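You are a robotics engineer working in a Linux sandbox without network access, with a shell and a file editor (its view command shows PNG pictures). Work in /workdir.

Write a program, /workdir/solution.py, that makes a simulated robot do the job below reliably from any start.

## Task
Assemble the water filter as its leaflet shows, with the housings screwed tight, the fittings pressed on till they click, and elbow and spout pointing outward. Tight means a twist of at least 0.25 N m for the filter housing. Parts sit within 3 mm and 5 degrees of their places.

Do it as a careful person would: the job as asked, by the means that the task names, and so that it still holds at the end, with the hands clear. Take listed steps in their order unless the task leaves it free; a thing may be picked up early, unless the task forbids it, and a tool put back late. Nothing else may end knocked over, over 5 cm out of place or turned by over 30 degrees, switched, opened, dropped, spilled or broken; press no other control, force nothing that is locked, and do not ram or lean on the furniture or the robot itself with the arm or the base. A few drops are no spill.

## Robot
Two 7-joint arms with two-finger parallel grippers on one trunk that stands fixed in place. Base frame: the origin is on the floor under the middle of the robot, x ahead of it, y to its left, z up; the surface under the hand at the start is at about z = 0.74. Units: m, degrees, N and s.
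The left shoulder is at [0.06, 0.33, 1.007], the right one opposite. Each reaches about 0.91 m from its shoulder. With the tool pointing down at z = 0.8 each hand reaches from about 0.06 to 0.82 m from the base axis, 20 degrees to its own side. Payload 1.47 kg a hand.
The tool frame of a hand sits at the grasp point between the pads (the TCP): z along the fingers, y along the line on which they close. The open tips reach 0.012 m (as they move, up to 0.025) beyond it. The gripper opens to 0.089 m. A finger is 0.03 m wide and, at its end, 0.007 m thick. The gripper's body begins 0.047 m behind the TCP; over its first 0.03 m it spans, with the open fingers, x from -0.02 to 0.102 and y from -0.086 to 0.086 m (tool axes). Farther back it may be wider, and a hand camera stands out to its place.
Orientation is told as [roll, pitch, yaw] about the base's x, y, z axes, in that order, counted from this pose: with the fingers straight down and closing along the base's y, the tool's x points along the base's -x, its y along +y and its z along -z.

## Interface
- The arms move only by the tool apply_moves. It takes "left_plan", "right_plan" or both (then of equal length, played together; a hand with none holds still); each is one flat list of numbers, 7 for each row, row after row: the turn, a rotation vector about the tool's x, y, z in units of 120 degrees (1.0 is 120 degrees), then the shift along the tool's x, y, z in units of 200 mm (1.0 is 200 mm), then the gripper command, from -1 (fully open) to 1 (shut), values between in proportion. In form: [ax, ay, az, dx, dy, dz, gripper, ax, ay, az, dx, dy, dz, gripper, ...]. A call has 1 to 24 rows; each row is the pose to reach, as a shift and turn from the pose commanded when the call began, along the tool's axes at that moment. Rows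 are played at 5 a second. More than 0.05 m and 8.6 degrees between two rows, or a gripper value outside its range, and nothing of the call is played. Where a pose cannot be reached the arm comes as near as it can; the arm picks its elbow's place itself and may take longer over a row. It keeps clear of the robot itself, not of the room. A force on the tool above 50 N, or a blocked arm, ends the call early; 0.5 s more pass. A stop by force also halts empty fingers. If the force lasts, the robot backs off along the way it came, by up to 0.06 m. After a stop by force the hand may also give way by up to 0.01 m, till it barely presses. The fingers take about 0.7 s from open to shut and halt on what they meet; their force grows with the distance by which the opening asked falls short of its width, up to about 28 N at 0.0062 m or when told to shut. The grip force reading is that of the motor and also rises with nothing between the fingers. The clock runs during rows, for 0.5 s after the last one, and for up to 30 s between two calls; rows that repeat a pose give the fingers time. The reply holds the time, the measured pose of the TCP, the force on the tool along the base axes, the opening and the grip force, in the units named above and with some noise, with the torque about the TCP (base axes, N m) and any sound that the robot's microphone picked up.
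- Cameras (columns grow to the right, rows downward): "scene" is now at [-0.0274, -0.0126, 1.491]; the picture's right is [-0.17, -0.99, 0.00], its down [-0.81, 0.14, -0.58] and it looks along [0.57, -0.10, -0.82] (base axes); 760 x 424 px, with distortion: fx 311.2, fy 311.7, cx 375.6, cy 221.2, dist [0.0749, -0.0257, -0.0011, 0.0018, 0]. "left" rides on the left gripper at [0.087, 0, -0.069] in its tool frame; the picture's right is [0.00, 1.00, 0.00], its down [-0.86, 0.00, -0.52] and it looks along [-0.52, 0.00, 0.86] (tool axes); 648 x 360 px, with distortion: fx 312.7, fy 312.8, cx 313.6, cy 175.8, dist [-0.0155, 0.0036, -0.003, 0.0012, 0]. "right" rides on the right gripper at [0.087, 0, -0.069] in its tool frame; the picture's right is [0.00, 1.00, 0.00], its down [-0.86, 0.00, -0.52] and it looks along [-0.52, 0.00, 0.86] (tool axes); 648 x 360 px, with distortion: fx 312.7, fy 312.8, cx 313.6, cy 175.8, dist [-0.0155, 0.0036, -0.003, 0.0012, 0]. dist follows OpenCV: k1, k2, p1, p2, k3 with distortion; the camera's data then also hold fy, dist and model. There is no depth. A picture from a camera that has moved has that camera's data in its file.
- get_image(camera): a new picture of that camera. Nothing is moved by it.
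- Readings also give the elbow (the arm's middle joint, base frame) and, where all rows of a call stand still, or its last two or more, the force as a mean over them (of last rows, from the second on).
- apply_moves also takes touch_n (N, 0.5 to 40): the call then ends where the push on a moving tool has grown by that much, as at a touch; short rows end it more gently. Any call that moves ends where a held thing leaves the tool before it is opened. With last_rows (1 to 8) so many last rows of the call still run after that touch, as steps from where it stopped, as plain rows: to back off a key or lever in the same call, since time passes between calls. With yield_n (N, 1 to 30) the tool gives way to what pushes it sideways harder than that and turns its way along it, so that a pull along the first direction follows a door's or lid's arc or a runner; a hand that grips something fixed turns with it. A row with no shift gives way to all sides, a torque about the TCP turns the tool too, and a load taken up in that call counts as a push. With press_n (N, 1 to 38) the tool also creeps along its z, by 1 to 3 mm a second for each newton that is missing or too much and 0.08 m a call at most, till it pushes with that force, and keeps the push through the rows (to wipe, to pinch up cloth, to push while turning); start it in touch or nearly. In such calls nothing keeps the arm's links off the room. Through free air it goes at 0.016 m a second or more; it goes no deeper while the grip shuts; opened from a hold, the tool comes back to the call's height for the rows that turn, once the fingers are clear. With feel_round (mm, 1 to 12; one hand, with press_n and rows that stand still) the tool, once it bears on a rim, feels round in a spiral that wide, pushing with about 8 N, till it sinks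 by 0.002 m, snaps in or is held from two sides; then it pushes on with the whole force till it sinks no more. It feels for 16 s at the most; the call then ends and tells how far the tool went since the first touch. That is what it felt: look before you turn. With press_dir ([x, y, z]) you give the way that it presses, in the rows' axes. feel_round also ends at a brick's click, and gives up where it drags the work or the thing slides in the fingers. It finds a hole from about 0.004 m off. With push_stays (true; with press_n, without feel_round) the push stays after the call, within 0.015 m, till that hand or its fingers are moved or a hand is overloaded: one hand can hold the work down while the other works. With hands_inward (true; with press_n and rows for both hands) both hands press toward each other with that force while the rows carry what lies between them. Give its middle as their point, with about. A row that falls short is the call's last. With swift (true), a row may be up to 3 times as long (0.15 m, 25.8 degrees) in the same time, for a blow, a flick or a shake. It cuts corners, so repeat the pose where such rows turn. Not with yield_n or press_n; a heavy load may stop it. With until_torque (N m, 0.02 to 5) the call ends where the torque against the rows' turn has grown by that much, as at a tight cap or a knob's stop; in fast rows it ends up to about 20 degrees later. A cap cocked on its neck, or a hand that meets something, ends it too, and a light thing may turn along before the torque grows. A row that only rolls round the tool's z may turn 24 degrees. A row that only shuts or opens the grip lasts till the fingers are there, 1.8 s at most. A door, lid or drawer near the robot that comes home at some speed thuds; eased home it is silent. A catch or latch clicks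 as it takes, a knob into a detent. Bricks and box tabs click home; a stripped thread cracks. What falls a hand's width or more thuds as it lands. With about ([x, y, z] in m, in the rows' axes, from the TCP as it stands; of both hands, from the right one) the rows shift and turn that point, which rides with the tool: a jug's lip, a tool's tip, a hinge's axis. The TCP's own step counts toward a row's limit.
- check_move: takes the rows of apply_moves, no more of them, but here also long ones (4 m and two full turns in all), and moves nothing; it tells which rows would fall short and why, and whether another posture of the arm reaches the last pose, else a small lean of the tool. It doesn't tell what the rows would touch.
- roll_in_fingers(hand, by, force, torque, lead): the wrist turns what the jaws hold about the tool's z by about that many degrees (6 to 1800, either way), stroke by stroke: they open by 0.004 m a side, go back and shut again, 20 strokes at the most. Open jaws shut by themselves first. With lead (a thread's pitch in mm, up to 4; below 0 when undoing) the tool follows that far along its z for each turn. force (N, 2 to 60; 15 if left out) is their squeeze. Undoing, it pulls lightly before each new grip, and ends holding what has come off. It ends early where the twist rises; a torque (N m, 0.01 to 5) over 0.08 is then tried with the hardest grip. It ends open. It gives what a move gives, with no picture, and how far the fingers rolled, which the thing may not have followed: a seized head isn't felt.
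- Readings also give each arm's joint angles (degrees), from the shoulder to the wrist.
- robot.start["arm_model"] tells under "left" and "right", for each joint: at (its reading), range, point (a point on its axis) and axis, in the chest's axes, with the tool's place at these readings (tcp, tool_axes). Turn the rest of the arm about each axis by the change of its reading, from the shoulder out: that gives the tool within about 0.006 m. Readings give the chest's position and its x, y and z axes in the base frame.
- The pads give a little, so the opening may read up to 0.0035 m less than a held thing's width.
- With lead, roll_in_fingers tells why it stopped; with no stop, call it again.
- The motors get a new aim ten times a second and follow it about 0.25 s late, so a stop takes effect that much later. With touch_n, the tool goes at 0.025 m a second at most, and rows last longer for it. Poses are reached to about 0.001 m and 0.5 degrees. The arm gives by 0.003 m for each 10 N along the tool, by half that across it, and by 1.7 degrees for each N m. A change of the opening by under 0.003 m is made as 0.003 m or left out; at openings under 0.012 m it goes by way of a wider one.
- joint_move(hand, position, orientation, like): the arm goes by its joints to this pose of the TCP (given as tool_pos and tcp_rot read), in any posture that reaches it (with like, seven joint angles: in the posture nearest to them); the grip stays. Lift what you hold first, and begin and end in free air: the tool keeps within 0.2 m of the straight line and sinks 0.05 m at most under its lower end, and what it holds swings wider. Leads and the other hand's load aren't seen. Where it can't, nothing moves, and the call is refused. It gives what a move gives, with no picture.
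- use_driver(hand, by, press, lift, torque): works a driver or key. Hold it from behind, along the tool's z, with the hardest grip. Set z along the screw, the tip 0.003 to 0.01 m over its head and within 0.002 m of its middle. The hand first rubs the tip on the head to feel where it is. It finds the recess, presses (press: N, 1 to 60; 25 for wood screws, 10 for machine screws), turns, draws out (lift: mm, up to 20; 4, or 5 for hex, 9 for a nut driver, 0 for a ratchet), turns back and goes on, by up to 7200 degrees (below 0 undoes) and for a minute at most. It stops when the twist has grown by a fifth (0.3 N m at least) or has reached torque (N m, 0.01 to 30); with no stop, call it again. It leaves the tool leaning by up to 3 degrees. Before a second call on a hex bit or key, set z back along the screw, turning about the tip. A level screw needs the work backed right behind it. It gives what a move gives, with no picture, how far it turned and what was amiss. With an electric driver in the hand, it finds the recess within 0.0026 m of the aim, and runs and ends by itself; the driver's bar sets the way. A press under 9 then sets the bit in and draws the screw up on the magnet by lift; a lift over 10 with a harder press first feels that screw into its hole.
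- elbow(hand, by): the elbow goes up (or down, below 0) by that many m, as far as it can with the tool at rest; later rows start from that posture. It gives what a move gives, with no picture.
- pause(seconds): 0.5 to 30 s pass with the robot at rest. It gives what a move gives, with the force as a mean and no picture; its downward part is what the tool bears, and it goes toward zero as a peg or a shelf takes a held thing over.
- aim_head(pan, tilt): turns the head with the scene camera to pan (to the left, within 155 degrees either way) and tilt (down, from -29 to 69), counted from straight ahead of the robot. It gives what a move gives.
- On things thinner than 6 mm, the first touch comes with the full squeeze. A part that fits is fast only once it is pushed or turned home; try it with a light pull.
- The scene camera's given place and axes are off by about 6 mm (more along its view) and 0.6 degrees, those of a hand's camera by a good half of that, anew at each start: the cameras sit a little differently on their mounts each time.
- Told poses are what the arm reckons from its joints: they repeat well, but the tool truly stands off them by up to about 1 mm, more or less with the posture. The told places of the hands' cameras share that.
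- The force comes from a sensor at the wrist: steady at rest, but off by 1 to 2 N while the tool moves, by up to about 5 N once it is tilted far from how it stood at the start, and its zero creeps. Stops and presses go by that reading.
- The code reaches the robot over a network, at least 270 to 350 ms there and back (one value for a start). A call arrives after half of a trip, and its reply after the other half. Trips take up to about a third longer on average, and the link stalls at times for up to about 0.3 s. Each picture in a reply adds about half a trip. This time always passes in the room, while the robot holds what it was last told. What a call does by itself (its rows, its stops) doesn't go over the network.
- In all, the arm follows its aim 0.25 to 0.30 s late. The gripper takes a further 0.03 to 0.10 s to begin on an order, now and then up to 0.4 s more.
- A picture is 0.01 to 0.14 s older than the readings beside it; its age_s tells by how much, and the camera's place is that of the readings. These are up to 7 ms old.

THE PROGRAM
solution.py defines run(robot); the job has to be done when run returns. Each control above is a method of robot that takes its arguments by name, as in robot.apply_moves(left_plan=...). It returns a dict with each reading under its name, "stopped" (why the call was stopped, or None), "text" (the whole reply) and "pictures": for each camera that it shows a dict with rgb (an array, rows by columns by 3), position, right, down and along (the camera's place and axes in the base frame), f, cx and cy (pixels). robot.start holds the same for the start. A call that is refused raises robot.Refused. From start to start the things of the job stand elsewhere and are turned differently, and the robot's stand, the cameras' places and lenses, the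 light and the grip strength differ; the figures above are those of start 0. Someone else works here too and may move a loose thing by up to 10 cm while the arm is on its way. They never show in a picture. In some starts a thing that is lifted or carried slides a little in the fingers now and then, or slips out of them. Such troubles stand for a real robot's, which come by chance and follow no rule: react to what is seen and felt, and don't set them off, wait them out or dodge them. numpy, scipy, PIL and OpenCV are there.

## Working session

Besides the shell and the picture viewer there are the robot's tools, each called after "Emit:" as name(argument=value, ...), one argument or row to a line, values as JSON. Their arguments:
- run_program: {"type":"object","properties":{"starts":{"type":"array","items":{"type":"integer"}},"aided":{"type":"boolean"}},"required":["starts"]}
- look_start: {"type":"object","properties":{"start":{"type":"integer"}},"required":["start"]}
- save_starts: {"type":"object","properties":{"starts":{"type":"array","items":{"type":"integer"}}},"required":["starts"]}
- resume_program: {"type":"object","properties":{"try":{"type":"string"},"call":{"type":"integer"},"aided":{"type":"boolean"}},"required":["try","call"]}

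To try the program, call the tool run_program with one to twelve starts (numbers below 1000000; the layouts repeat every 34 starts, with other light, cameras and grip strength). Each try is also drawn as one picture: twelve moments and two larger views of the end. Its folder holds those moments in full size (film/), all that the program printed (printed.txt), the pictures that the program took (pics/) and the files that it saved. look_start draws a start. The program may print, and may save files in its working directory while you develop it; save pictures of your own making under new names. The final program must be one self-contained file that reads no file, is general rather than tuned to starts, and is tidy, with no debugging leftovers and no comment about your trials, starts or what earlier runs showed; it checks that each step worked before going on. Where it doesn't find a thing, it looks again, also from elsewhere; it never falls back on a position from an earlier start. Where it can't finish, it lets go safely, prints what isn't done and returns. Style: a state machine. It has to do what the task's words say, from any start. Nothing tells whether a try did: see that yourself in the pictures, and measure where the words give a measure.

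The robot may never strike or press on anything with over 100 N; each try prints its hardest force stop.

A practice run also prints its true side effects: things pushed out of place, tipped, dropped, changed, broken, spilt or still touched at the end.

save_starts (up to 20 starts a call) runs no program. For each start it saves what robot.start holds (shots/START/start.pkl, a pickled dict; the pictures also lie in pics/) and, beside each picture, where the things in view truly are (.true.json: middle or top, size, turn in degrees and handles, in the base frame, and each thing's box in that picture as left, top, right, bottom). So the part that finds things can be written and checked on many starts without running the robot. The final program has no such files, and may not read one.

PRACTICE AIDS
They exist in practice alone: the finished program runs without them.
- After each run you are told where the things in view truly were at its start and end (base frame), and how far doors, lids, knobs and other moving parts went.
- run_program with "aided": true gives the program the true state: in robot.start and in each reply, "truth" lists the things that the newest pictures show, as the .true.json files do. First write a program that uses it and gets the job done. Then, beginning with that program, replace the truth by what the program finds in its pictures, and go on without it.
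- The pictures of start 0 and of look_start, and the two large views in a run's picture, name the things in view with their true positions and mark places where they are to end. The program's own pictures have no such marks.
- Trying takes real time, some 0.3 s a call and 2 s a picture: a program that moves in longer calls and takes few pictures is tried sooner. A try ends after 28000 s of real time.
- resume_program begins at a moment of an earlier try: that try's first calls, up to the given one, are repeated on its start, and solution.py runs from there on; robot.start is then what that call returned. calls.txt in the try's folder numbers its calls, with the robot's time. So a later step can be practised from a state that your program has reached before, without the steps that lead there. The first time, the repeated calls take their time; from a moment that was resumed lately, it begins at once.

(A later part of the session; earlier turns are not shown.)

```bash
cd /workdir; cat src/50_sight*
```

```text
# --------------------------------------------------------------------------------------------
# Finding things: a search over coloured regions, then a fit to the edges
# --------------------------------------------------------------------------------------------

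PAINTS = ["elsewhere", "wood", "teal", "paper", "chrome", "glass", "white", "black", "grey", "orange", "red", "green", "blue"]
REST_TILTS = {"ring": (0,), "plug": (0, 42, 126, 180), "gauge": (0, 66, 90, 180), "knob": (0, 90, 180), "spout": (90,)}
SIDED = ("elbow", "spout", *FURNISHINGS)
FACING = ("leaflet", "ring board", "spout board")
TWO_ENDED = ("ring", "sediment", "carbon", "resin")
TWO_FACED = {"base": 2, "knob": 0, "plug": 0, "housing": 0}  # easily mistaken for themselves, turned about this axis


def nudged(poses, steps, pivots):
    """Poses shifted and turned about pivots by steps of (x, y, z, rotation vector)."""
    return frame(origin=pivots + steps[..., :3]) @ spin(steps[..., 3:]) @ frame(origin=-pivots) @ poses


def find_table(views):
    """The near right and far left corners of the wooden top."""
    xs, ys = np.arange(100, 1400, 5), np.arange(-1100, 1000, 5)
    floor, votes = grid(xs, ys, [TABLE]), 0
    for view in views:
        pixels = view.project(floor)
        wood = view.likeness["wood"] > np.maximum(view.likeliest - 0.1, 1)
        seen = view.shows(pixels) & ~view.fingers.hides(view.eye, floor) & (norm(floor - view.eye) < 1000)
        votes = votes + seen * np.where(view.look_up(wood, pixels), 1, -0.7)
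    wood = ndimage.binary_opening(votes.reshape(len(xs), len(ys)) > 0.9, iterations=2)
    patches, _ = ndimage.label(ndimage.binary_dilation(wood, iterations=2))
    wood &= patches == np.argmax(np.bincount(patches[wood]))
    rows, columns = np.flatnonzero(wood.sum(1) > 12), np.flatnonzero(wood.sum(0) > 12)
    return np.array([[xs[rows[0]], ys[columns[0]]], [xs[rows[-1]], ys[columns[-1]]]], float)


def drawing(view, body, grow=0):
    """A body as the view would show it, in numbers of PAINTS."""
    def layer(solid):
        return max(solid.half) < 100, -norm(point_of(body.pose, solid.pose[:3, 3]) - view.eye)

    drawn = np.zeros(view.rgb.shape[:2], np.uint8)
    for solid in sorted(body.solids, key=layer):
        view.paint(drawn, moved(body.pose, hull(solid)), PAINTS.index(solid.colour), grow * (solid.colour != "teal"))
        if body.kind == "ring":
            view.paint(drawn, moved(body.pose @ solid.pose, circle(24) * (solid.bore - 1.5 * grow)), 0)
    return drawn


class Evidence:
    """How strongly the pixels of a view speak for each colour, beyond what known things explain."""

    def __init__(self, view, table, bodies):
        self.view, self.maps = view, {}
        self.expected = np.zeros(view.rgb.shape[:2], np.uint8)
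        view.paint(self.expected, grid(np.linspace(*table[:, 0], 30), np.linspace(*table[:, 1], 30), [TABLE]), 1)
        for body in sorted(bodies, key=lambda body: (body.kind not in FURNISHINGS, -norm(body.centre - view.eye))):
            drawn = drawing(view, body, 2)
            np.copyto(self.expected, drawn, where=drawn > 0)
        self.cover = self.expected > PAINTS.index("teal")
        self.blind = drawing(view, view.fingers, 3) > 0

    def likeness(self, colour):
        known = self.view.likeness
        if colour == "glass":
            return np.max([known["glass on teal"], known["glass on wood"], known["blue"]], 0).astype(np.float32)
        return known["white" if colour == "paper" else colour].astype(np.float32)

    def background(self):
        """The log-likelihood of each pixel if it shows what is expected there."""
        if "background" not in self.maps:
            anything = self.view.likeliest
            loose = {"elsewhere": 0.3, "paper": 1.5, "chrome": 0, "glass": 0}
            layers = [anything - loose[name] if name in loose else self.likeness(name) for name in PAINTS]
            for name in ("paper", "white"):
                layers[PAINTS.index(name)] = np.maximum(self.likeness("white"), anything - 1.5)
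            self.maps["background"] = np.take_along_axis(np.array(layers), self.expected[None], 0)[0]
        return self.maps["background"]

    def of(self, colour):
        """A map from -1 (this colour is not here) to 1 (it is here, and nothing known explains it)."""
        if colour not in self.maps:
            if colour == "chrome":
                odds = np.where((self.expected == 0) | self.cover, 0, np.clip(3 - self.background(), -0.4, 2))
            else:
                odds = self.likeness(colour) - np.maximum(self.background(), self.view.likeliest - 2.5)
            odds = np.clip(odds / 2.5, np.where(self.cover, -0.2, -0.5 if colour == "paper" else -1), 1)
            odds = cv2.GaussianBlur(np.where(self.blind, 0, odds).astype(np.float32), (0, 0), 0.8)
            odds[[0, -1]], odds[:, [0, -1]] = 0, 0
            self.maps[colour] = odds
        return self.maps[colour]


def probes(body, count):
    """Points spread over the outside of a body, by colour."""
    spread = {}
    for solid in (solid for solid in body.solids if solid.half[0] * max(solid.half) > 25):
        points = skin(solid, body.reach / 14)
        spread.setdefault(solid.colour, []).append(points[body.gap(moved(body.pose, points)) > -0.05])
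    spread = {colour: np.vstack(points) for colour, points in spread.items()}
    total = sum(np.sqrt(len(points)) for points in spread.values())
    return {colour: points[np.random.default_rng(0).permutation(len(points))[:int(count * np.sqrt(len(points)) / total)]]
            for colour, points in spread.items()}


def region_score(points, poses, evidence):
    """For each pose, the mean evidence under the probe points, summed over the views."""
    score = np.zeros(len(poses))
    for colour, local in points.items():
        placed = moved(poses, local).astype(np.float32)
        for item in evidence:
            score += item.view.look_up(item.of(colour), item.view.project(placed)).sum(1)
    return score / sum(map(len, points.values()))


def coloured_places(body, evidence, table, count):
    """Clouds of points in space at which the views agree on a body's main colour, best first."""
    step, colour = 5.0, body.solids[0].colour
    corner = np.r_[table[0] - 30, TABLE + 3]
    size = np.int32(np.r_[np.minimum(table[1], (1050, 800)) + 30 - corner[:2], 165] / step)
    votes, seen = np.zeros((2, *size[::-1]), np.float32)
    for item in evidence:
        lens = item.view.camera.matrix @ inverse(item.view.pose)[:3]
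        layers = np.dstack([item.of(colour), np.float32(~item.blind)])
        for level in range(size[2]):
            plane = lens @ np.transpose([(step, 0, 0, 0), (0, step, 0, 0), (*(corner + level * step * Z), 1)])
            warped = cv2.warpPerspective(layers, plane, size[:2], flags=cv2.INTER_LINEAR | cv2.WARP_INVERSE_MAP)
            warped[np.add.outer(plane[2, 1] * np.arange(size[1]), plane[2, 0] * np.arange(size[0])) + plane[2, 2] < 30] = 0
            votes[level] += warped[..., 0]
            seen[level] += warped[..., 1]
    agreement = (votes / (seen + 1.5)).T * (seen.T > 1.5)
    blur = np.sort(body.solids[0].half)[1] / 2.5 / step
    density, places = ndimage.gaussian_filter(np.maximum(agreement, 0) ** 2, blur, mode="constant"), []
    cells = np.argwhere(agreement > 0.1)
    while len(places) < count and len(cells):
        distance = norm(cells - cells[np.argmax(density[tuple(cells.T)])]) * step
        cloud = cells[distance < 0.8 * body.reach]
        cloud = cloud[agreement[tuple(cloud.T)] > 0.6 * agreement[tuple(cloud.T)].max()]
        places.append(corner + step * cloud)
        cells = cells[distance > max(body.reach * 0.9, 30)]
    return places


def guesses(body, spots, rng, count):
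    """Random poses of a body that put its first solid on one of the spots."""
    rotation = turn(Z, rng.uniform(-1, 1, count) * (35 if body.kind in FACING else 180))
    if body.kind in FURNISHINGS:
        return frame(rotation[:, :3, :3], rng.choice(spots, count))
    resting = rng.choice(REST_TILTS.get(body.kind, (0, 90, 90)), count)
    lean = np.where(rng.random(count) < 0.7, resting, np.degrees(np.arccos(rng.uniform(-1, 1, count))))
    roll = np.where(rng.random(count) < 0.6, rng.choice((-90, 90), count), rng.uniform(0, 360, count))
    rotation = (rotation @ turn(Y, lean) @ turn(Z, roll))[:, :3, :3]
    anchors = rng.choice(skin(body.solids[0], body.reach / 10), count)
    return frame(rotation, rng.choice(spots, count) - np.einsum("nij,nj->ni", rotation, anchors))


def distinct(body, poses, scores, count, apart):
    """The best of some poses that differ from each other in place or bearing."""
    marks = moved(poses, body.middle + body.reach * np.array([Z, -Z, X if body.kind in SIDED else 0 * X]))
    chosen, left = [], np.argsort(-scores)
    while len(left) and len(chosen) < count:
        chosen.append(left[0])
        left = left[norm(marks[left] - marks[left[0]]).max(1) > apart]
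    return poses[chosen], scores[chosen]


def climb(body, poses, evidence, rng, points=90, start=0.25, end=0.012, tries=24):
    """Lets each pose wander toward better agreement with the coloured regions."""
    points = probes(body, points)
    scale = (FLAT if body.kind in FURNISHINGS else FREE) * np.repeat([body.reach, 57], 3)
    for size in np.geomspace(start, end, 14):
        steps = rng.normal(size=(len(poses), tries, 6)) * scale * size * (rng.random((len(poses), tries, 6)) < 0.6)
        steps[:, 0] = 0
        trials = nudged(poses[:, None], steps, point_of(poses, body.middle)[:, None])
        lowest = moved(trials, np.vstack(list(points.values())))[..., 2].min(-1) - TABLE
        scores = region_score(points, trials.reshape(-1, 4, 4), evidence).reshape(lowest.shape)
        scores -= 0.1 * np.maximum(-1 - lowest, 0) + 0.005 * np.maximum(lowest - 16, 0)
        if body.kind in FACING:
            scores -= np.abs(heading(trials)) > 35
        poses, scores = trials[np.arange(len(poses)), scores.argmax(1)], scores.max(1)
    return poses, scores


def edge_profiles(body, view, others, span):
    """The visible outline points of a body, their normals in the picture, and the strength of
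    the edges found along these normals, in steps of half a pixel.  Close up, where a pixel is
    finer than the shapes are known, several pixels count as one."""
    eye, grain = point_of(inverse(body.pose), view.eye), norm(body.centre - view.eye) / view.camera.matrix[0, 0]
    zoom = max(1, 0.65 / grain)
    pieces = [outline(solid, eye, 4 * grain * zoom) for solid in body.solids]
    local, ways = (np.vstack(part) for part in zip(*pieces))
    points = moved(body.pose, local)
    pixels = view.project(points)
    along = view.project(moved(body.pose, local + ways)) - pixels
    keep = view.shows(pixels, 4) & (norm(along) > 0.1) & (points[:, 2] > TABLE - 1)
    sight = unit(body.centre - view.eye)
    nearby = [other for other in others if norm(np.cross(sight, other.centre - view.eye)) < other.reach + 1.3 * body.reach]
    for other in (body, view.fingers, *nearby):
        keep[keep] = ~other.hides(view.eye, points[keep])
    if not keep.any():
        return None
    along, pixels = unit(along[keep]), pixels[keep]
    normals = along[:, ::-1] * (1, -1)
    line = pixels[:, None] + normals[:, None] * zoom * np.arange(-span - 1, span + 1.1, 0.5)[:, None]
    tones = sum(cv2.remap(view.smooth, (line + aside * along[:, None]).astype(np.float32), None, cv2.INTER_LINEAR,
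                          borderMode=cv2.BORDER_REPLICATE) for aside in (-1.2, 0, 1.2)) / 3
    return local[keep], pixels, normals / zoom, norm(tones[:, 3:-1] - tones[:, 1:-3])


def nearest_edges(strength, expected):
    """The offset of the edge next to the expected one in each profile, and the trust it deserves."""
    rows, offsets = np.arange(len(strength)), (np.arange(strength.shape[1]) - strength.shape[1] // 2) / 2
    peaks = (strength[:, 1:-1] >= strength[:, :-2]) & (strength[:, 1:-1] > strength[:, 2:])
    column = np.argmax(peaks * strength[:, 1:-1] * np.exp(-((offsets[1:-1] - expected[:, None]) / 1.6) ** 2), 1) + 1
    before, top, after = (strength[rows, column + i] for i in (-1, 0, 1))
    between = np.clip(0.25 * (after - before) / np.maximum(2 * top - before - after, 1e-6), -0.5, 0.5)
    return offsets[column] + between, peaks[rows, column - 1] * top ** 2 / (top ** 2 + 0.35 ** 2)


def step_to_edges(slope, target, weight, values):
    """The robust least-squares step of some values, which are counted in spreads about zero."""
    step = np.zeros(len(values))
    for scale in (2.0, 1.0, 0.6, 0.6):
        robust = weight / (1 + ((slope @ step - target) / scale) ** 2)
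        step = np.linalg.solve(slope.T @ (slope * robust[:, None]) + np.eye(len(values)), slope.T @ (robust * target) - values)
    return step


def fit_edges(body, views, others, spread, spans, pivot=None, weight=150):
    """Moves a body, by about `spread` along and about the axes of a pivot frame, until its outline
    lies on the edges in the views.  Returns the share of the outline that found an edge."""
    pivot = frame(origin=body.centre) if pivot is None else pivot
    start, axes, rng = body.pose, pivot[:3, :3], np.random.default_rng(0)
    values, support = np.zeros(6), 0.0

    def pose_at(values):
        return nudged(start, ((values * spread).reshape(values.shape[:-1] + (2, 3)) @ axes.T).reshape(values.shape), pivot[:3, 3])

    for span in spans:
        strengths, slopes = [], []
        for view in views:
            found = edge_profiles(body, view, others, span)
            if found:
                local, pixels, normals, strength = found
                shifted = view.project(moved(pose_at(values + 0.01 * np.eye(6)), local))
                slopes.append(np.sum((shifted - pixels) * normals, -1).T / 0.01)
                strengths.append(strength)
        if sum(map(len, strengths)) < 12:
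            return 0.0
        strength, slope, step = np.vstack(strengths), np.vstack(slopes), np.zeros(6)
        if span > 3:
            some = rng.permutation(len(slope))[:700]
            merit = np.pad(strength / (strength + 0.5), ((0, 0), (1, 1)), constant_values=0.2)
            for size in np.geomspace(1, 0.04, 10):
                trials = step + size * rng.normal(size=(300, 6)) * (np.arange(300) > 0)[:, None]
                columns = np.clip(np.rint(2 * (trials @ slope[some].T + span)) + 1, 0, merit.shape[1] - 1).astype(int)
                step = trials[np.argmax(merit[some, columns].mean(1) - 0.002 * np.sum((values + trials) ** 2, 1))]
        target, trust = nearest_edges(strength, slope @ step)
        step += step_to_edges(slope, target - slope @ step, trust * min(1, weight / len(slope)), values + step)
        values = values + step
        body.pose, support = pose_at(values), np.mean(trust * (np.abs(slope @ step - target) < 0.9))
    return support


def refine_mounts(cameras, views, bodies):
    """Corrects the cameras' mounts and the bodies' poses together, so that all outlines fit."""
    blocks, nudges = len(cameras) + len(bodies), 0.01 * np.eye(6)
    spreads = [body.freedom * (3, 3, 3, 3, 3, 3) for body in bodies]
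    for span in (3, 3, 2):
        slopes, targets, weights = [], [], []
        for (number, body), view in itertools.product(enumerate(bodies), views):
            found = edge_profiles(body, view, [other for other in bodies if other is not body], span)
            if found:
                local, pixels, normals, strength = found
                by_body = nudged(body.pose, nudges * spreads[number], body.centre)
                by_mount = view.pose @ inverse(view.told @ mount_from(view.camera.errors + nudges)) @ body.pose
                slope = np.zeros((len(local), blocks, 6))
                for block, poses in ((number, by_body), (len(bodies) + cameras.index(view.camera), by_mount)):
                    slope[:, block] = np.sum((view.project(moved(poses, local)) - pixels) * normals, -1).T / 0.01
                target, trust = nearest_edges(strength, np.zeros(len(local)))
                slopes.append(slope.reshape(len(local), -1))
                targets.append(target)
                weights.append(trust * min(1, 60 / len(local)))
        values = np.r_[np.zeros(6 * len(bodies)), *(camera.errors for camera in cameras)]
        steps = step_to_edges(np.vstack(slopes), np.concatenate(targets), np.concatenate(weights), values).reshape(-1, 6)
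        for body, step, spread in zip(bodies, steps, spreads):
            body.pose = nudged(body.pose, step * spread, body.centre)
        for camera, step in zip(cameras, steps[len(bodies):]):
            camera.errors = camera.errors + step


def colour_match(body, evidence):
    """How well the colours inside a body's outline suit it: the mean evidence, and its sum over
    the views with the area counted in squares of the body's reach."""
    total, area = 0.0, 1e-3
    for item in evidence:
        drawn = drawing(item.view, body)
        scale = (item.view.camera.matrix[0, 0] * body.reach / norm(body.centre - item.view.eye)) ** 2
        for colour in {solid.colour for solid in body.solids}:
            total += item.of(colour)[drawn == PAINTS.index(colour)].sum() / scale
        area += np.count_nonzero(drawn[~item.blind]) / scale
    return total / area, total


def ground_under(points, bodies):
    """The height of the table, the boards or the base under each point."""
    sky = points.mean(0) + 1e6 * Z
    tops = [sky[2] - ray_entry(solid, body.pose, sky, unit(points - sky))
            for body in bodies if body.kind in FURNISHINGS[1:] for solid in body.solids]
    return np.max([np.full(len(points), TABLE), *tops], 0)


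def stood_up(body, end, others):
    """The body exactly on end, with its axis up or down, or None if nothing is there to carry it."""
    pose = turned_about(body.pose, swing(body.pose[:3, 2], end * Z), point_of(body.pose, body.solids[0].pose[:3, 3]))
    points = moved(pose, body.skin)
    rises = np.round(ground_under(points, others) - points[:, 2], 1)
    rises, votes = np.unique(rises[(np.abs(rises) < 8) & body.faces(-end)], return_counts=True)
    return body.at(raised(pose, rises[np.argmax(votes)]), FLAT) if len(rises) else None


Sighting = namedtuple("Sighting", "merit match support body")


def sighting(body, evidence, others, spans=(5, 3, 2)):
    """Fits a body to the edges and tells how well it then agrees with the views."""
    spread = (6, 6, 6, 2, 2, 2) if body.kind in FURNISHINGS else np.repeat([3, np.clip(200 / body.reach, 4, 10)], 3)
    support = fit_edges(body, [item.view for item in evidence], others, body.freedom * spread, spans)
    match, total = colour_match(body, evidence)
    sunk = max(0, TABLE - 1.5 - body.bottom) if body.kind not in FURNISHINGS else 0
    merit = (total / len(evidence) + 0.3) * support ** 1.5 * (1 if body.freedom[2] else 1.15) / (1 + 0.15 * sunk)
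    return Sighting(merit, match, support, body)


def best_sighting(shape, poses, evidence, others):
    """The best fit that starts from one of these poses, from the same turned over, or on end."""
    def best(bodies, count=1, spans=(5, 3, 2)):
        return sorted((sighting(body, evidence, others, spans) for body in bodies if body), key=lambda one: -one.merit)[:count]

    kind = shape.kind
    found = best([shape.at(pose) for pose in poses], 3, (10, 5, 3) if kind in FURNISHINGS else (5, 3))
    first = found[0].body
    again = [one.body for one in found]
    if kind in TWO_FACED:
        again.append(shape.at(turned_about(first.pose, turn(first.pose[:3, TWO_FACED[kind]], 180), first.centre)))
    if kind not in FURNISHINGS:
        again += [stood_up(first, end, others) for end in (1, -1) if end > 0 or kind not in TWO_ENDED]
    return best(again)[0]


def clearness(view, body, others):
    """How well a view shows the place of a body: 1 for a free view from 400 mm."""
    marks = body.centre + 0.5 * body.reach * np.array([X, -X, Y, -Y, Z])
    framed = view.shows(view.project(marks)) & ~view.fingers.hides(view.eye, marks)
    hidden = np.any([other.hides(view.eye, marks) for other in others] or [False], 0)
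    return np.mean(framed * np.where(hidden, 0.3, 1)) * (400 / max(norm(body.centre - view.eye), 330)) ** 2


def coverage(body, views, others):
    return sum(clearness(view, body, others) for view in views)


def best_views(evidence, body, others, count=5):
    worth = np.array([clearness(item.view, body, others) for item in evidence])
    return [evidence[number] for number in np.argsort(-worth)[:count] if worth[number] > 0.1]


def search_furnishing(body, evidence, table, known):
    """The likeliest sighting of one of the large things."""
    rng = np.random.default_rng(0)
    poses = guesses(body, grid(np.arange(table[0, 0], 1050, 10), np.arange(*table[:, 1], 10), [TABLE]), rng, 5000)
    poses, _ = distinct(body, poses, region_score(probes(body, 40), poses, evidence), 40, 0.5 * body.reach)
    poses, _ = distinct(body, *climb(body, poses, evidence, rng), 6, 0.5 * body.reach)
    return best_sighting(body, climb(body, poses, evidence, rng, 900, 0.08, 0.005, 12)[0], evidence, known)


def search_place(kind, spots, evidence, known):
    """The likeliest sighting of a part at a cloud of points that have its colour."""
    rng, body = np.random.default_rng(0), Body(kind, np.eye(4))
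    body.pose = frame(origin=spots.mean(0) - body.middle)
    evidence = best_views(evidence, body, known)
    if not evidence:
        return Sighting(0, 0, 0, body)
    poses = guesses(body, spots, rng, 2500)
    poses, _ = distinct(body, poses, region_score(probes(body, 40), poses, evidence), 40, 0.4 * body.reach)
    poses, _ = distinct(body, *climb(body, poses, evidence, rng), 10, 0.3 * body.reach)
    return best_sighting(body, poses, evidence, known)


def search_holder(board, evidence, known):
    """The likeliest sighting of the spout standing in its holder."""
    body = Body("spout", board.pose @ SPOUT_HOLDER)
    evidence = best_views(evidence, body, [], 6)
    poses = body.pose @ turn(Z, np.arange(0, 360, 3))
    poses, _ = distinct(body, poses, region_score(probes(body, 300), poses, evidence), 5, 15)
    return max((sighting(Body("spout", pose, freedom=np.array([0.5, 0.5, 0.05, 0.3, 0.3, 1])), evidence, known)
                for pose in poses), key=lambda one: one.merit)
```

```bash
cd /workdir; cat src/55_scene* src/60_grasps*
```

```text
# --------------------------------------------------------------------------------------------
# The model of the table
# --------------------------------------------------------------------------------------------

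# What there is, in the order in which it is best looked for, and the edge support that proves it.
STOCK = {"base": (1, 0.37), "leaflet": (1, 0.33), "spout board": (1, 0.33), "ring board": (1, 0.33),
         "ring": (3, 0.6), "plug": (3, 0.56), "resin": (1, 0.6), "sediment": (1, 0.62), "carbon": (1, 0.58),
         "spout": (1, 0.3), "housing": (3, 0.34), "knob": (1, 0.64), "gauge": (1, 0.66), "elbow": (1, 0.6)}


def convincing(found, share=1.0):
    return found.support > share * STOCK[found.body.kind][1] and found.match > 0.2


class Scene:
    """Where everything is.  `mounted` holds the parts on the base with their poses on it, and
    `held` the part in a hand.  `hints` are places where missing things may be."""

    def __init__(self, table):
        self.table, self.bodies, self.mounted, self.held, self.hints = table, [], {}, None, {}

    def all_of(self, kind):
        return [body for body in self.bodies if body.kind == kind]

    def loose(self):
        return [body for body in self.without(*self.mounted) if body.kind not in FURNISHINGS]

    def without(self, *bodies):
        """What stands on the table, but for some bodies."""
        gone = (self.held, *bodies, *(() if self.all_of("base") else self.mounted))
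        return [body for body in self.bodies if body not in gone]

    def missing(self):
        return [kind for kind, (count, _) in STOCK.items() if len(self.all_of(kind)) < count]

    @property
    def base(self):
        return self.all_of("base")[0]

    def assembly(self, pose, *but):
        """The base at some pose with the parts on it, as one body."""
        return Body("base", pose, SHAPES["base"] + [solid._replace(pose=seat @ solid.pose) for body, seat in self.mounted.items()
                                                    for solid in body.solids if body not in but])

    def move_base(self, pose):
        self.base.pose = shift(*pose[:2, 3], TABLE) @ turn(Z, heading(pose))
        for body, seat in self.mounted.items():
            body.pose = self.base.pose @ seat

    def mount(self, body, seat):
        self.mounted[body], body.pose, body.freedom = seat, self.base.pose @ seat, FLAT

    def lose(self, body):
        """Takes a thing that is not where it was thought to be out of the model."""
        self.bodies.remove(body)
        self.mounted.pop(body, None)
        self.hints[body.kind] = [body.centre]

    def evidence(self, views, *unknown):
        return [Evidence(view, self.table, self.without(*unknown)) for view in views]

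    def has_room(self, body):
        points = moved(body.pose, body.skin)
        return all(np.mean(other.gap(points) < -4) < 0.15 for other in self.without() if other.kind != "leaflet")

    def sightings(self, kind, views):
        """Sightings of a thing of this kind that is not in the model yet, likeliest first."""
        evidence, known = self.evidence(views), self.without()
        if kind in FURNISHINGS:
            shape = self.assembly(np.eye(4)) if kind == "base" else Body(kind.replace("ring", "spout"), np.eye(4))
            yield search_furnishing(shape, evidence, self.table, known)
            return
        if kind == "spout" and self.all_of("spout board"):
            yield search_holder(self.all_of("spout board")[0], evidence, known)
        for spots in coloured_places(Body(kind, np.eye(4)), evidence, self.table, 3):
            yield search_place(kind, spots, evidence, known)

    def add(self, body):
        if body.kind in FURNISHINGS:
            on_left = "board" in body.kind and body.centre[1] > np.mean(self.table[:, 1])
            body = Body("ring board" if on_left else body.kind, body.pose)
        self.bodies.append(body)
        if body.kind == "base":
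            self.move_base(body.pose)

    def find(self, kind, views):
        """Adds one more thing of a kind, if the views show it.  Otherwise notes the best hints."""
        doubtful = []
        for found in self.sightings(kind, views):
            seen_enough = kind in FURNISHINGS or coverage(found.body, views, self.without()) > 1.5
            if convincing(found) and seen_enough and self.has_room(found.body):
                self.add(found.body)
                return True
            doubtful.append((found.match * found.support, found.body.centre))
        self.hints[kind] = [centre for worth, centre in sorted(doubtful, key=lambda one: -one[0]) if worth > 0.08]
        return False

    def take_stock(self, views, kinds=STOCK):
        """Looks for what is missing; each find explains some pixels and so helps the next."""
        tried = {}
        while todo := [kind for kind in self.missing() if kind in kinds and tried.get(kind) != len(self.bodies)]:
            kind = min(todo, key=lambda kind: kind in tried and kind not in FURNISHINGS or tried.get(kind, 0) / 100)
            if not self.find(kind, views):
                tried[kind] = len(self.bodies)

    def confirm(self, body, view):
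        """Fits a part to a close view.  False if the view does not show it at its place."""
        found = sighting(body.at(body.pose), self.evidence([view], body), self.without(body), (9, 4, 2))
        if convincing(found, 0.85):
            body.pose = found.body.pose
        return convincing(found, 0.85)

    def vanished(self, view):
        """The loose parts whose places a view shows well, but empty."""
        return [body for body in self.loose() if clearness(view, body, self.without(body)) > 1.3 and body.kind != "spout"
                and colour_match(body, self.evidence([view], body))[0] < -0.3]

    def sight_base(self, view, seat, *but):
        """Fits the base to a close view of a seat.  Returns the base's pose as the view shows it,
        which shares the camera's errors with all else in that view, or None if it is not there."""
        whole = self.assembly(self.base.pose, *but)
        others = [*self.without(self.base, *self.mounted), *but]
        support = fit_edges(whole, [view], others, (3, 3, 1, 0.25, 0.25, 1), (9, 4, 2), frame(origin=(whole.pose @ seat)[:3, 3]))
        if support < 0.2:
            return None
        self.move_base(whole.pose)
        return whole.pose

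    def sight_held(self, view, grip):
        """Fits the held part to a view from its hand; `grip` is the frame between the pads.  One
        view tells little of its distance, so there it stays much as it was thought to be."""
        trial = self.held.at(self.held.pose)
        support = fit_edges(trial, [view], [], (2, 0.8, 1.5, 1, 5, 1.5), (9, 4, 2), grip, 12)
        if support > 0.25:
            self.held.pose = trial.pose
        return support > 0.25

    def free_places(self, body, stance):
        """Poses of a part in a stance on level ground all over the work's part of the table, by
        spot and heading, and the room around the part in each."""
        corner = np.array([self.table[0, 0], self.base.centre[1] - 600])
        cells = grid(corner[0] + np.arange(0, 550, 5), corner[1] + np.arange(0, 1200, 5), [TABLE])
        ground = ground_under(cells, self.without()).reshape(110, 240)
        taken = (ground > TABLE + 10) | (np.abs(cells[:, 1] - self.table[:, 1].mean()) > np.ptp(self.table[:, 1]) / 2 - 20).reshape(110, 240)
        taken[[0, -1]], taken[:, [0, -1]] = True, True

        def cell_of(points):
            return tuple(np.moveaxis(np.clip(np.rint((points[..., :2] - corner) / 5), 0, (109, 239)).astype(int), -1, 0))

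        for other in self.without(body):
            points = moved(other.pose, other.skin)
            taken[cell_of(points[points[:, 2] > TABLE + (10 if other.kind in FURNISHINGS else 0)])] = True
        spots = cells.reshape(110, 240, 3)[8:-8:4, 8:-8:4].reshape(-1, 3)
        footprint = moved(stance, body.skin[::len(body.skin) // 40 | 1]) * 1.15
        under = cell_of(spots[:, None, None] + footprint)
        room = np.where(np.ptp(ground[under], axis=-1) < 0.5, 5 * ndimage.distance_transform_edt(~taken)[under].min(-1), 0)
        spots[:, 2] = ground[cell_of(spots)]
        return frame(origin=spots[:, None]) @ stance, room


# --------------------------------------------------------------------------------------------
# Ways to hold each part, and the places where the parts belong
# --------------------------------------------------------------------------------------------

# A hold is a line on the part that comes between the pads.  `sides` are the turns of the tool, from
# pointing down the part's axis, at which the pads fit it.  A round part needs just one of them.
Hold = namedtuple("Hold", "start end width sides cost")
Grasp = namedtuple("Grasp", "tool width opening cost")  # the tool's pose in the frame of the part

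ROUND, FLANKS, FRONTS, ENDS = turn(Z, [0]), turn(Z, [0, 180]), turn(Z, [90, 270]), turn(X, [90, 270])
CARTRIDGE_HOLDS = [Hold((0, 0, 0), (0, 0, 100), 37.6, ROUND, 0)]
HOLDS = {
    "sediment": CARTRIDGE_HOLDS, "carbon": CARTRIDGE_HOLDS, "resin": CARTRIDGE_HOLDS,
    "plug": [Hold((0, 0, 16.2), (0, 0, 30), 15.5, ROUND, 0), Hold((0, 0, 11), (0, 0, 17), 35.4, ROUND, 2)],
    "housing": [Hold((0, 0, 95), (0, 0, 116), 56, ROUND, 0), Hold((0, 0, 15), (0, 0, 93), 52, ROUND, 1)],
    "gauge": [Hold((0, 0, 21), (0, 0, 34), 34, ROUND, 0)],
    "knob": [Hold((0, 0, 0), (0, 0, 24), 27.5, ROUND, 0)],
    "elbow": [Hold((0, 0, 0), (0, 0, 32), 20, FLANKS, 0), Hold((12, 0, 16), (12, 0, 30), 44, FRONTS, 0.5),
              Hold((-8, 0, 16), (8, 0, 16), 32, ENDS, 1)],
    "spout": [Hold((0, 0, 112), (6, 0, 156), 12, FLANKS, 0), Hold((0, 0, 35), (0, 0, 125), 12, FLANKS, 1.5),
              Hold((0, 0, 35), (0, 0, 125), 12, FRONTS, 1.5)],
}


@dataclass(eq=False)
class Step:
    """A part of the leaflet's stage, and its pose on the base.  The hand stops at some heights
    over that pose to look, and may let go where no more than `slack` is left to drop."""
    stage: int
    kind: str
    seat: np.ndarray
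    stops: tuple
    slack: float = 0.0


STEPS = [
    *[Step(2, "ring", shift(*at, BASE_TOP), (45, 27), 21) for at in COLLARS],
    *[Step(3, kind, shift(*at, BASE_TOP), (50, 32)) for kind, at in zip(("sediment", "carbon", "resin"), COLLARS)],
    *[Step(4, "plug", shift(*at, BASE_TOP + 88), (36, 18), 4) for at in COLLARS],
    *[Step(5, "housing", shift(*at, BASE_TOP + 11), (125, 20)) for at in COLLARS],
    *[Step(6, kind, shift(*STUDS[kind], BASE_TOP), (38, 20)) for kind in ("gauge", "knob")],
    Step(7, "elbow", shift(*STUDS["elbow"], BASE_TOP) @ turn(Z, 180), (38, 20)),
    Step(7, "spout", shift(*STUDS["spout"], BASE_TOP), (38, 20)),
]
FITTINGS = tuple(STUDS)
THREAD_DEPTH, THREAD_PITCH = 6.0, 2.0


def ring_grasps():
    """The soft ring is taken by its wall, from either face, so that it stays round."""
    tool = shift(y=23.2, z=1 + tip_depth(9)) @ TOOL_DOWN
    return [Grasp(face @ tool @ turn(Z, roll), 9, opening, cost)
            for face in (np.eye(4), shift(z=5.4) @ turn(X, 180)) for roll in (0, 180) for opening, cost in ((22, 0), (17, 1))]


@functools.cache
def grasps_of(kind):
    """All grasps that put enough of a hold between the pads and leave the rest of the part free."""
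    if kind == "ring":
        return ring_grasps()
    body, found = Body(kind, np.eye(4)), []
    points = np.vstack([skin(solid, 3) for solid in body.solids])
    for hold in HOLDS[kind]:
        length, tip = int(norm(np.subtract(hold.end, hold.start))), tip_depth(hold.width)
        line = np.linspace(hold.start, hold.end, length + 1)
        anchors = line[[length // 2]] if length < 25 else line[np.linspace(8, length - 8, 1 + length // 16).astype(int)]
        for anchor, side, lean, across, depth in itertools.product(anchors, hold.sides, range(-165, 181, 15),
                                                                   (0, -6, 6, -11, 11), (1.5, 4, 7, 11, 17)):
            tool = frame(origin=anchor) @ side @ turn(Y, lean) @ TOOL_DOWN @ shift(-across, 0, depth - tip)
            x, _, z = moved(inverse(tool), line).T
            contact = np.count_nonzero((np.abs(x) < 13.5) & (z < tip - 1.5) & (z > tip - 34))
            x, y, z = moved(inverse(tool), points).T
            fouled = np.any((np.abs(x) < 16.5) & (z < tip + 1.5) & (np.abs(y) > hold.width / 2 + 0.6))
            if contact > 5 and not fouled and body.ball_gaps(placed_balls(tool, palm_balls(hold.width + 6)), 1).min() > 0:
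                cost = hold.cost + 14 / min(contact, 26) + abs(across) / 16 + 1.5 / depth
                found += [Grasp(tool, hold.width, hold.width + 20, cost), Grasp(tool, hold.width, hold.width + 10, cost + 1)]
    return found


def seat_spins(kind):
    """The turns about its axis in which a part may go to its place."""
    spins = turn(Z, np.zeros(1) if kind in SIDED else np.arange(0, 360, 15))
    if kind in TWO_ENDED:
        return np.concatenate([spins, spins @ shift(z=2 * Body(kind, np.eye(4)).middle[2]) @ turn(X, 180)])
    return spins


def stances(body):
    """The ways in which a part can rest, the most upright first, each as a stack of poses that
    differ in heading, with the part's middle over the origin and its lowest point at zero."""
    for lean in sorted({lean for lean in REST_TILTS.get(body.kind, (0, 90)) if lean <= 90}):
        rolls = (0,) if lean == 0 else (90, 270) if body.kind in SIDED else (0, 180)
        poses = turn(Y, lean) @ turn(Z, rolls) @ frame(origin=-body.middle)
        if lean == 0 and body.kind in TWO_ENDED:
            poses = np.concatenate([poses, turn(X, 180) @ poses])
        poses = raised(poses, -moved(poses, body.skin)[..., 2].min(1))
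        yield (turn(Z, np.arange(0, 360, 30))[:, None] @ poses).reshape(-1, 4, 4)


def load_balls(kind, in_hand):
    """A held part as balls in the frame of the tool."""
    return balls(moved(in_hand, np.vstack([skin(solid, 12) for solid in SHAPES[kind]])), 2)
```

```bash
cd /workdir; cat src/65_planner* src/68_tasks*
```

```text
# --------------------------------------------------------------------------------------------
# Planning for one arm
# --------------------------------------------------------------------------------------------

HOVER, LIFT, LET_GO, MOST_LEAN = 60.0, 45.0, 9.0, 80.0
TRUNK = Body("trunk", np.eye(4), [slab(240, 480, 0, 1080, "black"), slab(200, 200, 1080, 1600, "black")])
MARGINS = {"base": 0.7, "ring board": 0.3, "spout board": 0.3, "leaflet": 10, "spout": 4, "trunk": 10}

Move = namedtuple("Move", "cost tool joints")
Plan = namedtuple("Plan", "cost grasp pick place")
Strokes = namedtuple("Strokes", "cost tool joints angle")
NO_MOVE = Move(np.inf, None, None)


def backed(tools, distance):
    return tools @ shift(z=-distance)


def lean_cost(tools):
    return (angle_between(tools[..., :3, 2], -Z) / 40) ** 2


class Planner:
    """Rates and chooses moves of one arm while the other one is parked."""

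    def __init__(self, scene, arm):
        self.chain, self.joints, self.table = arm.chain, arm.joints, scene.table
        self.bodies = [TRUNK, *scene.without()]
        self.other = arm.other.chain.bulk(arm.other.parked)[0]

    def gaps(self, spheres, far=20.0, ignore=()):
        """For each row of balls, its gap to each obstacle beyond that obstacle's margin."""
        gaps = [(spheres[..., 2] - spheres[..., 3]).min(1) - TABLE - 0.3,
                (spheres[..., 1] - spheres[..., 3]).min(1) - self.table[0, 1] - 10]
        if len(spheres) == 0:
            return np.zeros((0, 2))
        low, high = (spheres[..., :3] - spheres[..., 3:]).min((0, 1)), (spheres[..., :3] + spheres[..., 3:]).max((0, 1))
        for body in self.bodies:
            margin, extent = MARGINS.get(body.kind, 2.0), np.abs(body.pose[:3, :3]) @ body.half
            if body not in ignore and (np.abs(body.centre - (low + high) / 2) < (high - low) / 2 + extent + far + margin).all():
                gaps.append(body.ball_gaps(spheres, far + margin).min(1) - margin)
        return np.minimum(np.transpose(gaps), far)

    def link_gaps(self, joints, far=20.0):
        """The least gap of the arm's links and hand from the room and from the other arm."""
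        own = self.chain.bulk(joints)
        apart = (norm(own[:, :, None, :3] - self.other[:, :3]) - own[:, :, None, 3] - self.other[:, 3]).min((1, 2))
        return np.minimum(self.gaps(own[:, 4:14], far + 10).min(1), apart) - 10

    def rate(self, stations, ignore=()):
        """The cost of each of many moves, and the joint angles at which it begins.  A move is a
        list of stations, each with stacks of tool poses and of openings.  The costs tell of
        strained joints and of narrow gaps, and are infinite where a move cannot be made."""
        first, cost = self.chain.solve(stations[0][0])
        joints, crowding = first.copy(), np.zeros(len(cost))
        for tools, _ in stations[1:]:
            live = np.flatnonzero(np.isfinite(cost))
            if len(live):
                joints[live], miss = self.chain.descend(tools[live], joints[live], 5)
                cost[live] = np.maximum(cost[live], self.chain.strain(joints[live], miss))
        for tools, openings in stations[::-1]:
            live = np.flatnonzero(np.isfinite(cost + crowding))
            if len(live):
                hands = np.array([hand_balls(opening) for opening in np.broadcast_to(openings, len(cost))[live]])
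                gaps = self.gaps(placed_balls(tools[live], hands), 12, ignore)
                crowding[live] = np.maximum(crowding[live], np.where(gaps.min(1) > 0, np.sum((1 - gaps / 12) ** 4, 1) * 2, np.inf))
        live = np.flatnonzero(np.isfinite(cost + crowding))
        if len(live):
            cost[live] += np.where(np.minimum(self.link_gaps(first[live]), self.link_gaps(joints[live])) > 0, 0, np.inf)
        return cost + crowding, first

    def travel_cost(self, joints, start):
        return np.abs(joints - start).max(-1) / 400

    def rate_picks(self, body, tools, widths, openings):
        cost, joints = self.rate([(backed(tools, HOVER), openings), (backed(tools, 35), openings), (backed(tools, 15), openings),
                                  (raised(tools, LIFT), widths), (raised(tools, 20), widths), (tools, widths), (tools, openings)], [body])
        return cost + self.travel_cost(joints, self.joints), joints

    def rate_rests(self, body, poses):
        """How hard it would be to take a part from each of some resting poses, by one of the
        grasps that come most nearly from its top."""
        cost = np.full(len(poses), np.inf)
        for facing in np.unique(np.round(poses[:, 2, :3], 1), axis=0):
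            alike, usable = np.flatnonzero(norm(poses[:, 2, :3] - facing) < 0.1), {}
            for grasp in sorted(grasps_of(body.kind), key=lambda grasp: grasp.cost + 3 * lean_cost(grasp.tool)):
                tool, slant = poses[alike[0]] @ grasp.tool, tuple(np.round(grasp.tool[:3, :3], 1).flat)
                if tool[2, 2] < -0.65 and abs(tool[2, 1]) < 0.1 and slant not in usable:
                    hand = placed_balls(tool, hand_balls(grasp.width))
                    if (hand[:, 2] - hand[:, 3]).min() > moved(poses[alike[0]], body.skin)[:, 2].min() + 0.5:
                        usable[slant] = grasp
                if len(usable) == 2:
                    break
            for grasp in usable.values():
                cost[alike] = np.minimum(cost[alike], self.rate_picks(body, poses[alike] @ grasp.tool, grasp.width, grasp.opening)[0])
        return cost

    def best_place(self, body, grasp, goals, height, start):
        """The best way to lower a held part to one of some poses, let go and draw back."""
        tools = goals @ grasp.tool
        tools = tools[angle_between(tools[:, :3, 2], -Z) < MOST_LEAN]
        if len(tools) == 0:
            return NO_MOVE
        cost, joints = self.rate([*[(raised(tools, height * share), grasp.width) for share in (1, 0.66, 0.33)],
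                                  *[(backed(tools, distance), grasp.width + LET_GO) for distance in (HOVER, 30, 12, 0)],
                                  (tools, grasp.width)], [body])
        cost = cost + lean_cost(tools) + self.travel_cost(joints, start)
        return Move(cost.min(), tools[cost.argmin()], joints[cost.argmin()])

    def best_plan(self, body, goals, height, barred, limit):
        """The best grasp with which a part can be picked up and set at one of some poses, if it
        costs less than a limit.  Tool poses like the barred ones cost more."""
        grasps, best = grasps_of(body.kind), Plan(limit, None, None, None)
        pose, spins = body.pose, np.eye(4)[None]
        if body.kind not in SIDED:
            upward = np.degrees(np.arctan2(pose[2, 1], pose[2, 0]))
            spins = turn(Z, upward + np.arange(0, 360, 15))
        local = np.array([grasp.tool for grasp in grasps])
        tools = (pose @ spins)[None] @ local[:, None]
        leans = np.degrees(np.arccos(np.clip(-(local[:, :3, 2] @ goals[:, 2, :3].T).min(1), -1, 1)))
        hope = np.array([grasp.cost for grasp in grasps])[:, None] + lean_cost(tools) + (tools[..., 2, 1] / 0.3) ** 2
        bound = hope + np.where(leans < MOST_LEAN, (leans / 40) ** 2, np.inf)[:, None]
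        bound[(tools[..., 2, 2] > -0.4) | (np.abs(tools[..., 2, 1]) > 0.55)] = np.inf
        for tool in barred:
            bound += 3 * ((norm(tools[..., :3, 3] - tool[:3, 3]) < 12) & (np.sum(tools[..., :3, :3] * tool[:3, :3], (-1, -2)) > 2.8))
        places, tries = {}, Counter()
        slants = [(grasp.width, *np.round(grasp.tool[:3, 2], 1)) for grasp in grasps]
        while bound.min() + 0.7 < best.cost:
            batch = np.argsort(bound, None)[:min(200, np.isfinite(bound).sum())]
            numbers, sides = np.unravel_index(batch, bound.shape)
            costs, joints = self.rate_picks(body, tools[numbers, sides], *np.array([grasps[number][1:3] for number in numbers]).T)
            hopes, bound[numbers, sides] = costs + bound[numbers, sides], np.inf
            for i in np.argsort(hopes):
                number, pick = numbers[i], Move(costs[i], tools[numbers[i], sides[i]], joints[i])
                key = grasps[number].tool.tobytes()
                if hopes[i] + 0.2 < best.cost and key not in places and tries[slants[number]] < 8:
                    places[key] = self.best_place(body, grasps[number], goals, height, pick.joints)
                    tries[slants[number]] += 1
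                total = hopes[i] - (leans[number] / 40) ** 2 + places.get(key, NO_MOVE).cost
                if total < best.cost:
                    best = Plan(total, grasps[number], pick, places[key])
            bound[[tries[slant] == 8 for slant in slants]] = np.inf
        return best if best.grasp else None

    def best_strokes(self, housing):
        """The grasp on a housing's band that allows the longest, easiest turns."""
        best, headings = Strokes(np.inf, None, None, 0), -np.arange(0, 540, 7.5)
        for lean in (0, 12, -12, 24, -24, 36, -36):
            if abs(lean) / 8 + 1 > best.cost:
                break
            tools = housing.pose @ shift(z=105.5) @ turn(Z, headings) @ turn(Y, lean) @ TOOL_DOWN @ shift(z=14 - tip_depth(56))
            cost, joints = self.rate([(tools, 68), (raised(tools, -THREAD_DEPTH), 68), (raised(tools, -THREAD_DEPTH), 56)], [housing])
            entry, _ = self.rate([(backed(tools, distance), 68) for distance in (40, 20, 0)], [housing])
            smooth = (np.abs(np.diff(joints, axis=0)).max(1) < 20) & (np.abs(joints[1:, 6]) < 140) & (np.abs(joints[:-1, 6]) < 140)
            for first, steps in itertools.product(range(48), (4, 6, 8, 12, 16, 20, 24)):
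                total = abs(lean) / 8 + 24 / steps + cost[first:first + steps + 1].max() + 0.2 * entry[first]
                if smooth[first:first + steps].all() and total < best.cost:
                    best = Strokes(total, tools[first], joints[first], 7.5 * steps)
        return best

    def best_view(self, target, distance, earlier):
        """The best place from which to look at a point, away from the eyes of earlier views."""
        poses = grid(np.arange(0, 360, 15), (12, 24, 36, 48))
        tools = looking_at(target, distance, *poses.T)
        cost, joints = self.rate([(tools, FULL_OPENING), (raised(tools, -30), FULL_OPENING)])
        eyes = point_of(tools, CAMERA_IN_TOOL[:3, 3])
        for body in self.bodies:
            cost = cost + 2 * body.hides(target + 12 * Z, eyes) * (body.gap((target + 12 * Z)[None]) > 0)
        for eye in earlier:
            cost = cost + 6 * np.maximum(0, 1 - angle_between(eyes - target, eye - target) / 45)
        cost = cost + 3 * self.travel_cost(joints, self.joints) + lean_cost(tools)
        return Move(cost.min(), tools[cost.argmin()], joints[cost.argmin()])

    def route(self, goal, spheres, room):
        """Postures through which the arm can go to a goal in straight lines of its joints, with
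        the given balls in its tool frame and, except near the ends, this much room around them."""
        def free(joints):
            tools = self.chain.forward(joints)[0]
            return np.minimum(self.gaps(placed_balls(tools, spheres), room).min(1), self.link_gaps(joints, room)), tools

        def needed(tools):
            away = norm(tools[:, None, :3, 3] - ends[:, :3, 3])
            return np.minimum((end_gaps - 1.5 + 0.2 * np.maximum(away - 25, 0) - np.clip(away / 10, 0, 0.3 * np.maximum(end_gaps, 0))).min(1), room - 0.1)

        def passable(a, b):
            gaps, tools = free(np.linspace(nodes[a], nodes[b], 4 + int(np.abs(nodes[a] - nodes[b]).max() / 4)))
            places = tools[:, :3, 3]
            aside = norm(places - np.linspace(places[0], places[-1], len(places)))
            return (gaps > needed(tools)).all() and aside.max() < 160 and places[:, 2].min() > min(places[[0, -1], 2]) - 35

        nodes = np.array([self.joints, goal])
        end_gaps, ends = free(nodes)
        seeds = np.repeat(np.linspace(self.joints, goal, 3), 15, 0)
        vias, offsets = self.chain.forward(seeds)[0], np.tile(grid((0, 70, 170), (25, 60, 110, 180, 270)), (3, 1))
        vias[:, :3, 3] += unit((self.chain.shoulder - vias[:, :3, 3]) * (1, 1, 0)) * offsets[:, :1] + Z * offsets[:, 1:]
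        joints, miss = self.chain.descend(vias, seeds)
        gaps, vias = free(joints)
        usable = (miss < 1) & (gaps > needed(vias)) & (joints > self.chain.limits[:, 0] + 3).all(1) & (joints < self.chain.limits[:, 1] - 3).all(1)
        nodes, places = np.vstack([nodes, joints[usable]]), np.concatenate([ends, vias[usable]])[:, :3, 3]
        lengths = 150 + norm(places[:, None] - places) + np.abs(nodes[:, None] - nodes).max(2)
        queue, reached = [(0.0, 0.0, [0])], set()
        while queue:
            _, so_far, path = heapq.heappop(queue)
            if path[-1] not in reached and (len(path) == 1 or passable(*path[-2:])):
                if path[-1] == 1:
                    return nodes[path[1:]]
                reached.add(path[-1])
                for node in set(range(len(nodes))) - reached:
                    length = so_far + lengths[path[-1], node]
                    heapq.heappush(queue, (length + lengths[node, 1] * (node != 1), length, path + [node]))
        return None


# --------------------------------------------------------------------------------------------
# Choosing which arm moves which part, and where to
# --------------------------------------------------------------------------------------------

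@dataclass
class Task:
    """A part to be moved: to the seat of a step or, with no step, to a free spot."""
    arm: "Arm"
    body: Body
    step: Step
    plan: Plan

    def __post_init__(self):
        self.stops, self.slack = (self.step.stops, self.step.slack) if self.step else ((LIFT,), 0.0)
        self.goal = raised(self.plan.place.tool, -self.slack) @ inverse(self.plan.grasp.tool)


def span(arm, *points):
    """How far out an arm has to reach for the farthest of some points."""
    return np.max([norm((point - arm.chain.shoulder)[..., :2]) for point in points], 0)


class Foreman:
    """Finds the next task for a step.  `barred` holds tool poses at which a grasp went wrong."""

    def __init__(self, scene, arms):
        self.scene, self.arms, self.barred, self.detours = scene, arms, [], Counter()

    def seat(self, step):
        return self.scene.base.pose @ step.seat

    def nearest_arm(self, point):
        return min(self.arms, key=lambda arm: span(arm, point))

    def seat_goals(self, step):
        return raised(self.seat(step), step.slack) @ seat_spins(step.kind)

    def spot_goals(self, body, stance, arm, placer):
        """Poses of a part in a stance at free spots where one arm can set it down, and from which
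        the placer can take it as nearly from its top as that stance allows."""
        poses, room = self.scene.free_places(body, stance)
        cost = np.where(room > 25, (np.maximum(80 - room, 0) / 25) ** 2, np.inf)
        for one in (arm, placer):
            cost += (np.maximum(np.abs(span(one, poses[..., :3, 3]) - 470) - 90, 0) / 60) ** 2
        goals = []
        for column, costs in zip(poses.swapaxes(0, 1), cost.T):
            for _ in range(5):
                if np.isfinite(costs.min()):
                    goals.append(column[costs.argmin()])
                    costs[norm(column[:, :3, 3] - goals[-1][:3, 3]) < 80] = np.inf
        if not goals:
            return np.zeros((0, 4, 4))
        goals = np.array(goals)
        ease = Planner(self.scene, placer).rate_rests(body, goals)
        return goals[np.argsort(ease)[:min(36, np.sum(ease <= min(ease.min() + 1.5, 1e6)))]] if np.isfinite(ease).any() else goals[:48]

    def is_covered(self, body):
        """Whether lifting a part would push another one."""
        points = moved(raised(body.pose, np.array([6, 15, 30])), body.skin)
        return any(other.gap(points).min() < -2.5 for other in self.scene.loose() if other is not body)

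    def direct(self, step, bodies, limit=np.inf):
        """The easiest way to take one of some parts straight to the seat of a step."""
        seat, best = self.seat(step)[:3, 3], None
        for body, arm in sorted(itertools.product(bodies, self.arms), key=lambda pair: span(pair[1], pair[0].centre, seat)):
            if span(arm, body.centre, seat) > 900 or best and limit < 4:
                break
            plan = Planner(self.scene, arm).best_plan(body, self.seat_goals(step), step.stops[0] - step.slack, self.barred, limit)
            if plan:
                best, limit = Task(arm, body, step, plan), plan.cost - 0.3
        return best

    def set_aside(self, body, placer):
        """Ways to set a part down at a free spot within the reach of an arm, one for each stance."""
        for stance in stances(body):
            for arm in sorted(self.arms, key=lambda arm: span(arm, body.centre)):
                goals = self.spot_goals(body, stance, arm, placer)
                plan = len(goals) and Planner(self.scene, arm).best_plan(body, goals, LIFT, self.barred, np.inf)
                if plan:
                    yield Task(arm, body, None, plan)
                    break

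    def detour(self, step, bodies, limit):
        """A way to set a part down so that it is then easier to take to its seat.  With no limit
        to the cost, a way that only brings it into a handier pose will do."""
        handier = None
        for body in bodies:
            for task in self.set_aside(body, self.nearest_arm(self.seat(step)[:3, 3])):
                before, body.pose = body.pose, task.goal
                onward = self.direct(step, [body], limit - 3 - task.plan.cost / 4)
                body.pose = before
                if onward:
                    return task
                if limit == np.inf and self.detours[body] < 2 and not handier:
                    handier = task
        return handier

    def clearing(self, step, bodies):
        """A way to move a part that may be in the way of a step."""
        def distance(other):
            return other.gap(np.array([self.seat(step)[:3, 3], *(body.centre for body in bodies if body is not other)])).min()

        for other in sorted(self.scene.loose(), key=distance):
            if distance(other) < 130 and self.detours[other] < 2 and not self.is_covered(other):
                for task in self.set_aside(other, self.nearest_arm(other.centre)):
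                    return task
        return None

    def task_for(self, step):
        bodies = [body for body in self.scene.loose() if body.kind == step.kind]
        free = sorted((body for body in bodies if not self.is_covered(body)), key=lambda body: self.scene.base.gap(body.centre))
        strays = [body for body in free if self.scene.base.gap(body.centre) < body.reach]
        task = strays and self.direct(step, strays) or self.direct(step, free)
        if task and (task.plan.cost < 8 or self.detours[step]) or self.detours[step] > 5:
            return task
        other = self.detour(step, free, task.plan.cost if task else np.inf)
        other = other or (None if task else self.clearing(step, bodies))
        if other:
            self.detours.update([step, other.body])
        return other or task

    def task_with(self, arm, step, grasp):
        """What to do with the held part: take it to the seat of a step, or else set it down."""
        body, planner = self.scene.held, Planner(self.scene, arm)
        choices = [(step, self.seat_goals(step), step.stops[0] - step.slack)] if step else []
        choices += [(None, self.spot_goals(body, stance, arm, arm), LIFT) for stance in stances(body)]
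        for step, goals, height in choices:
            place = planner.best_place(body, grasp, goals, height, arm.joints)
            if np.isfinite(place.cost):
                return Task(arm, body, step, Plan(place.cost, grasp, None, place))
        return None
```

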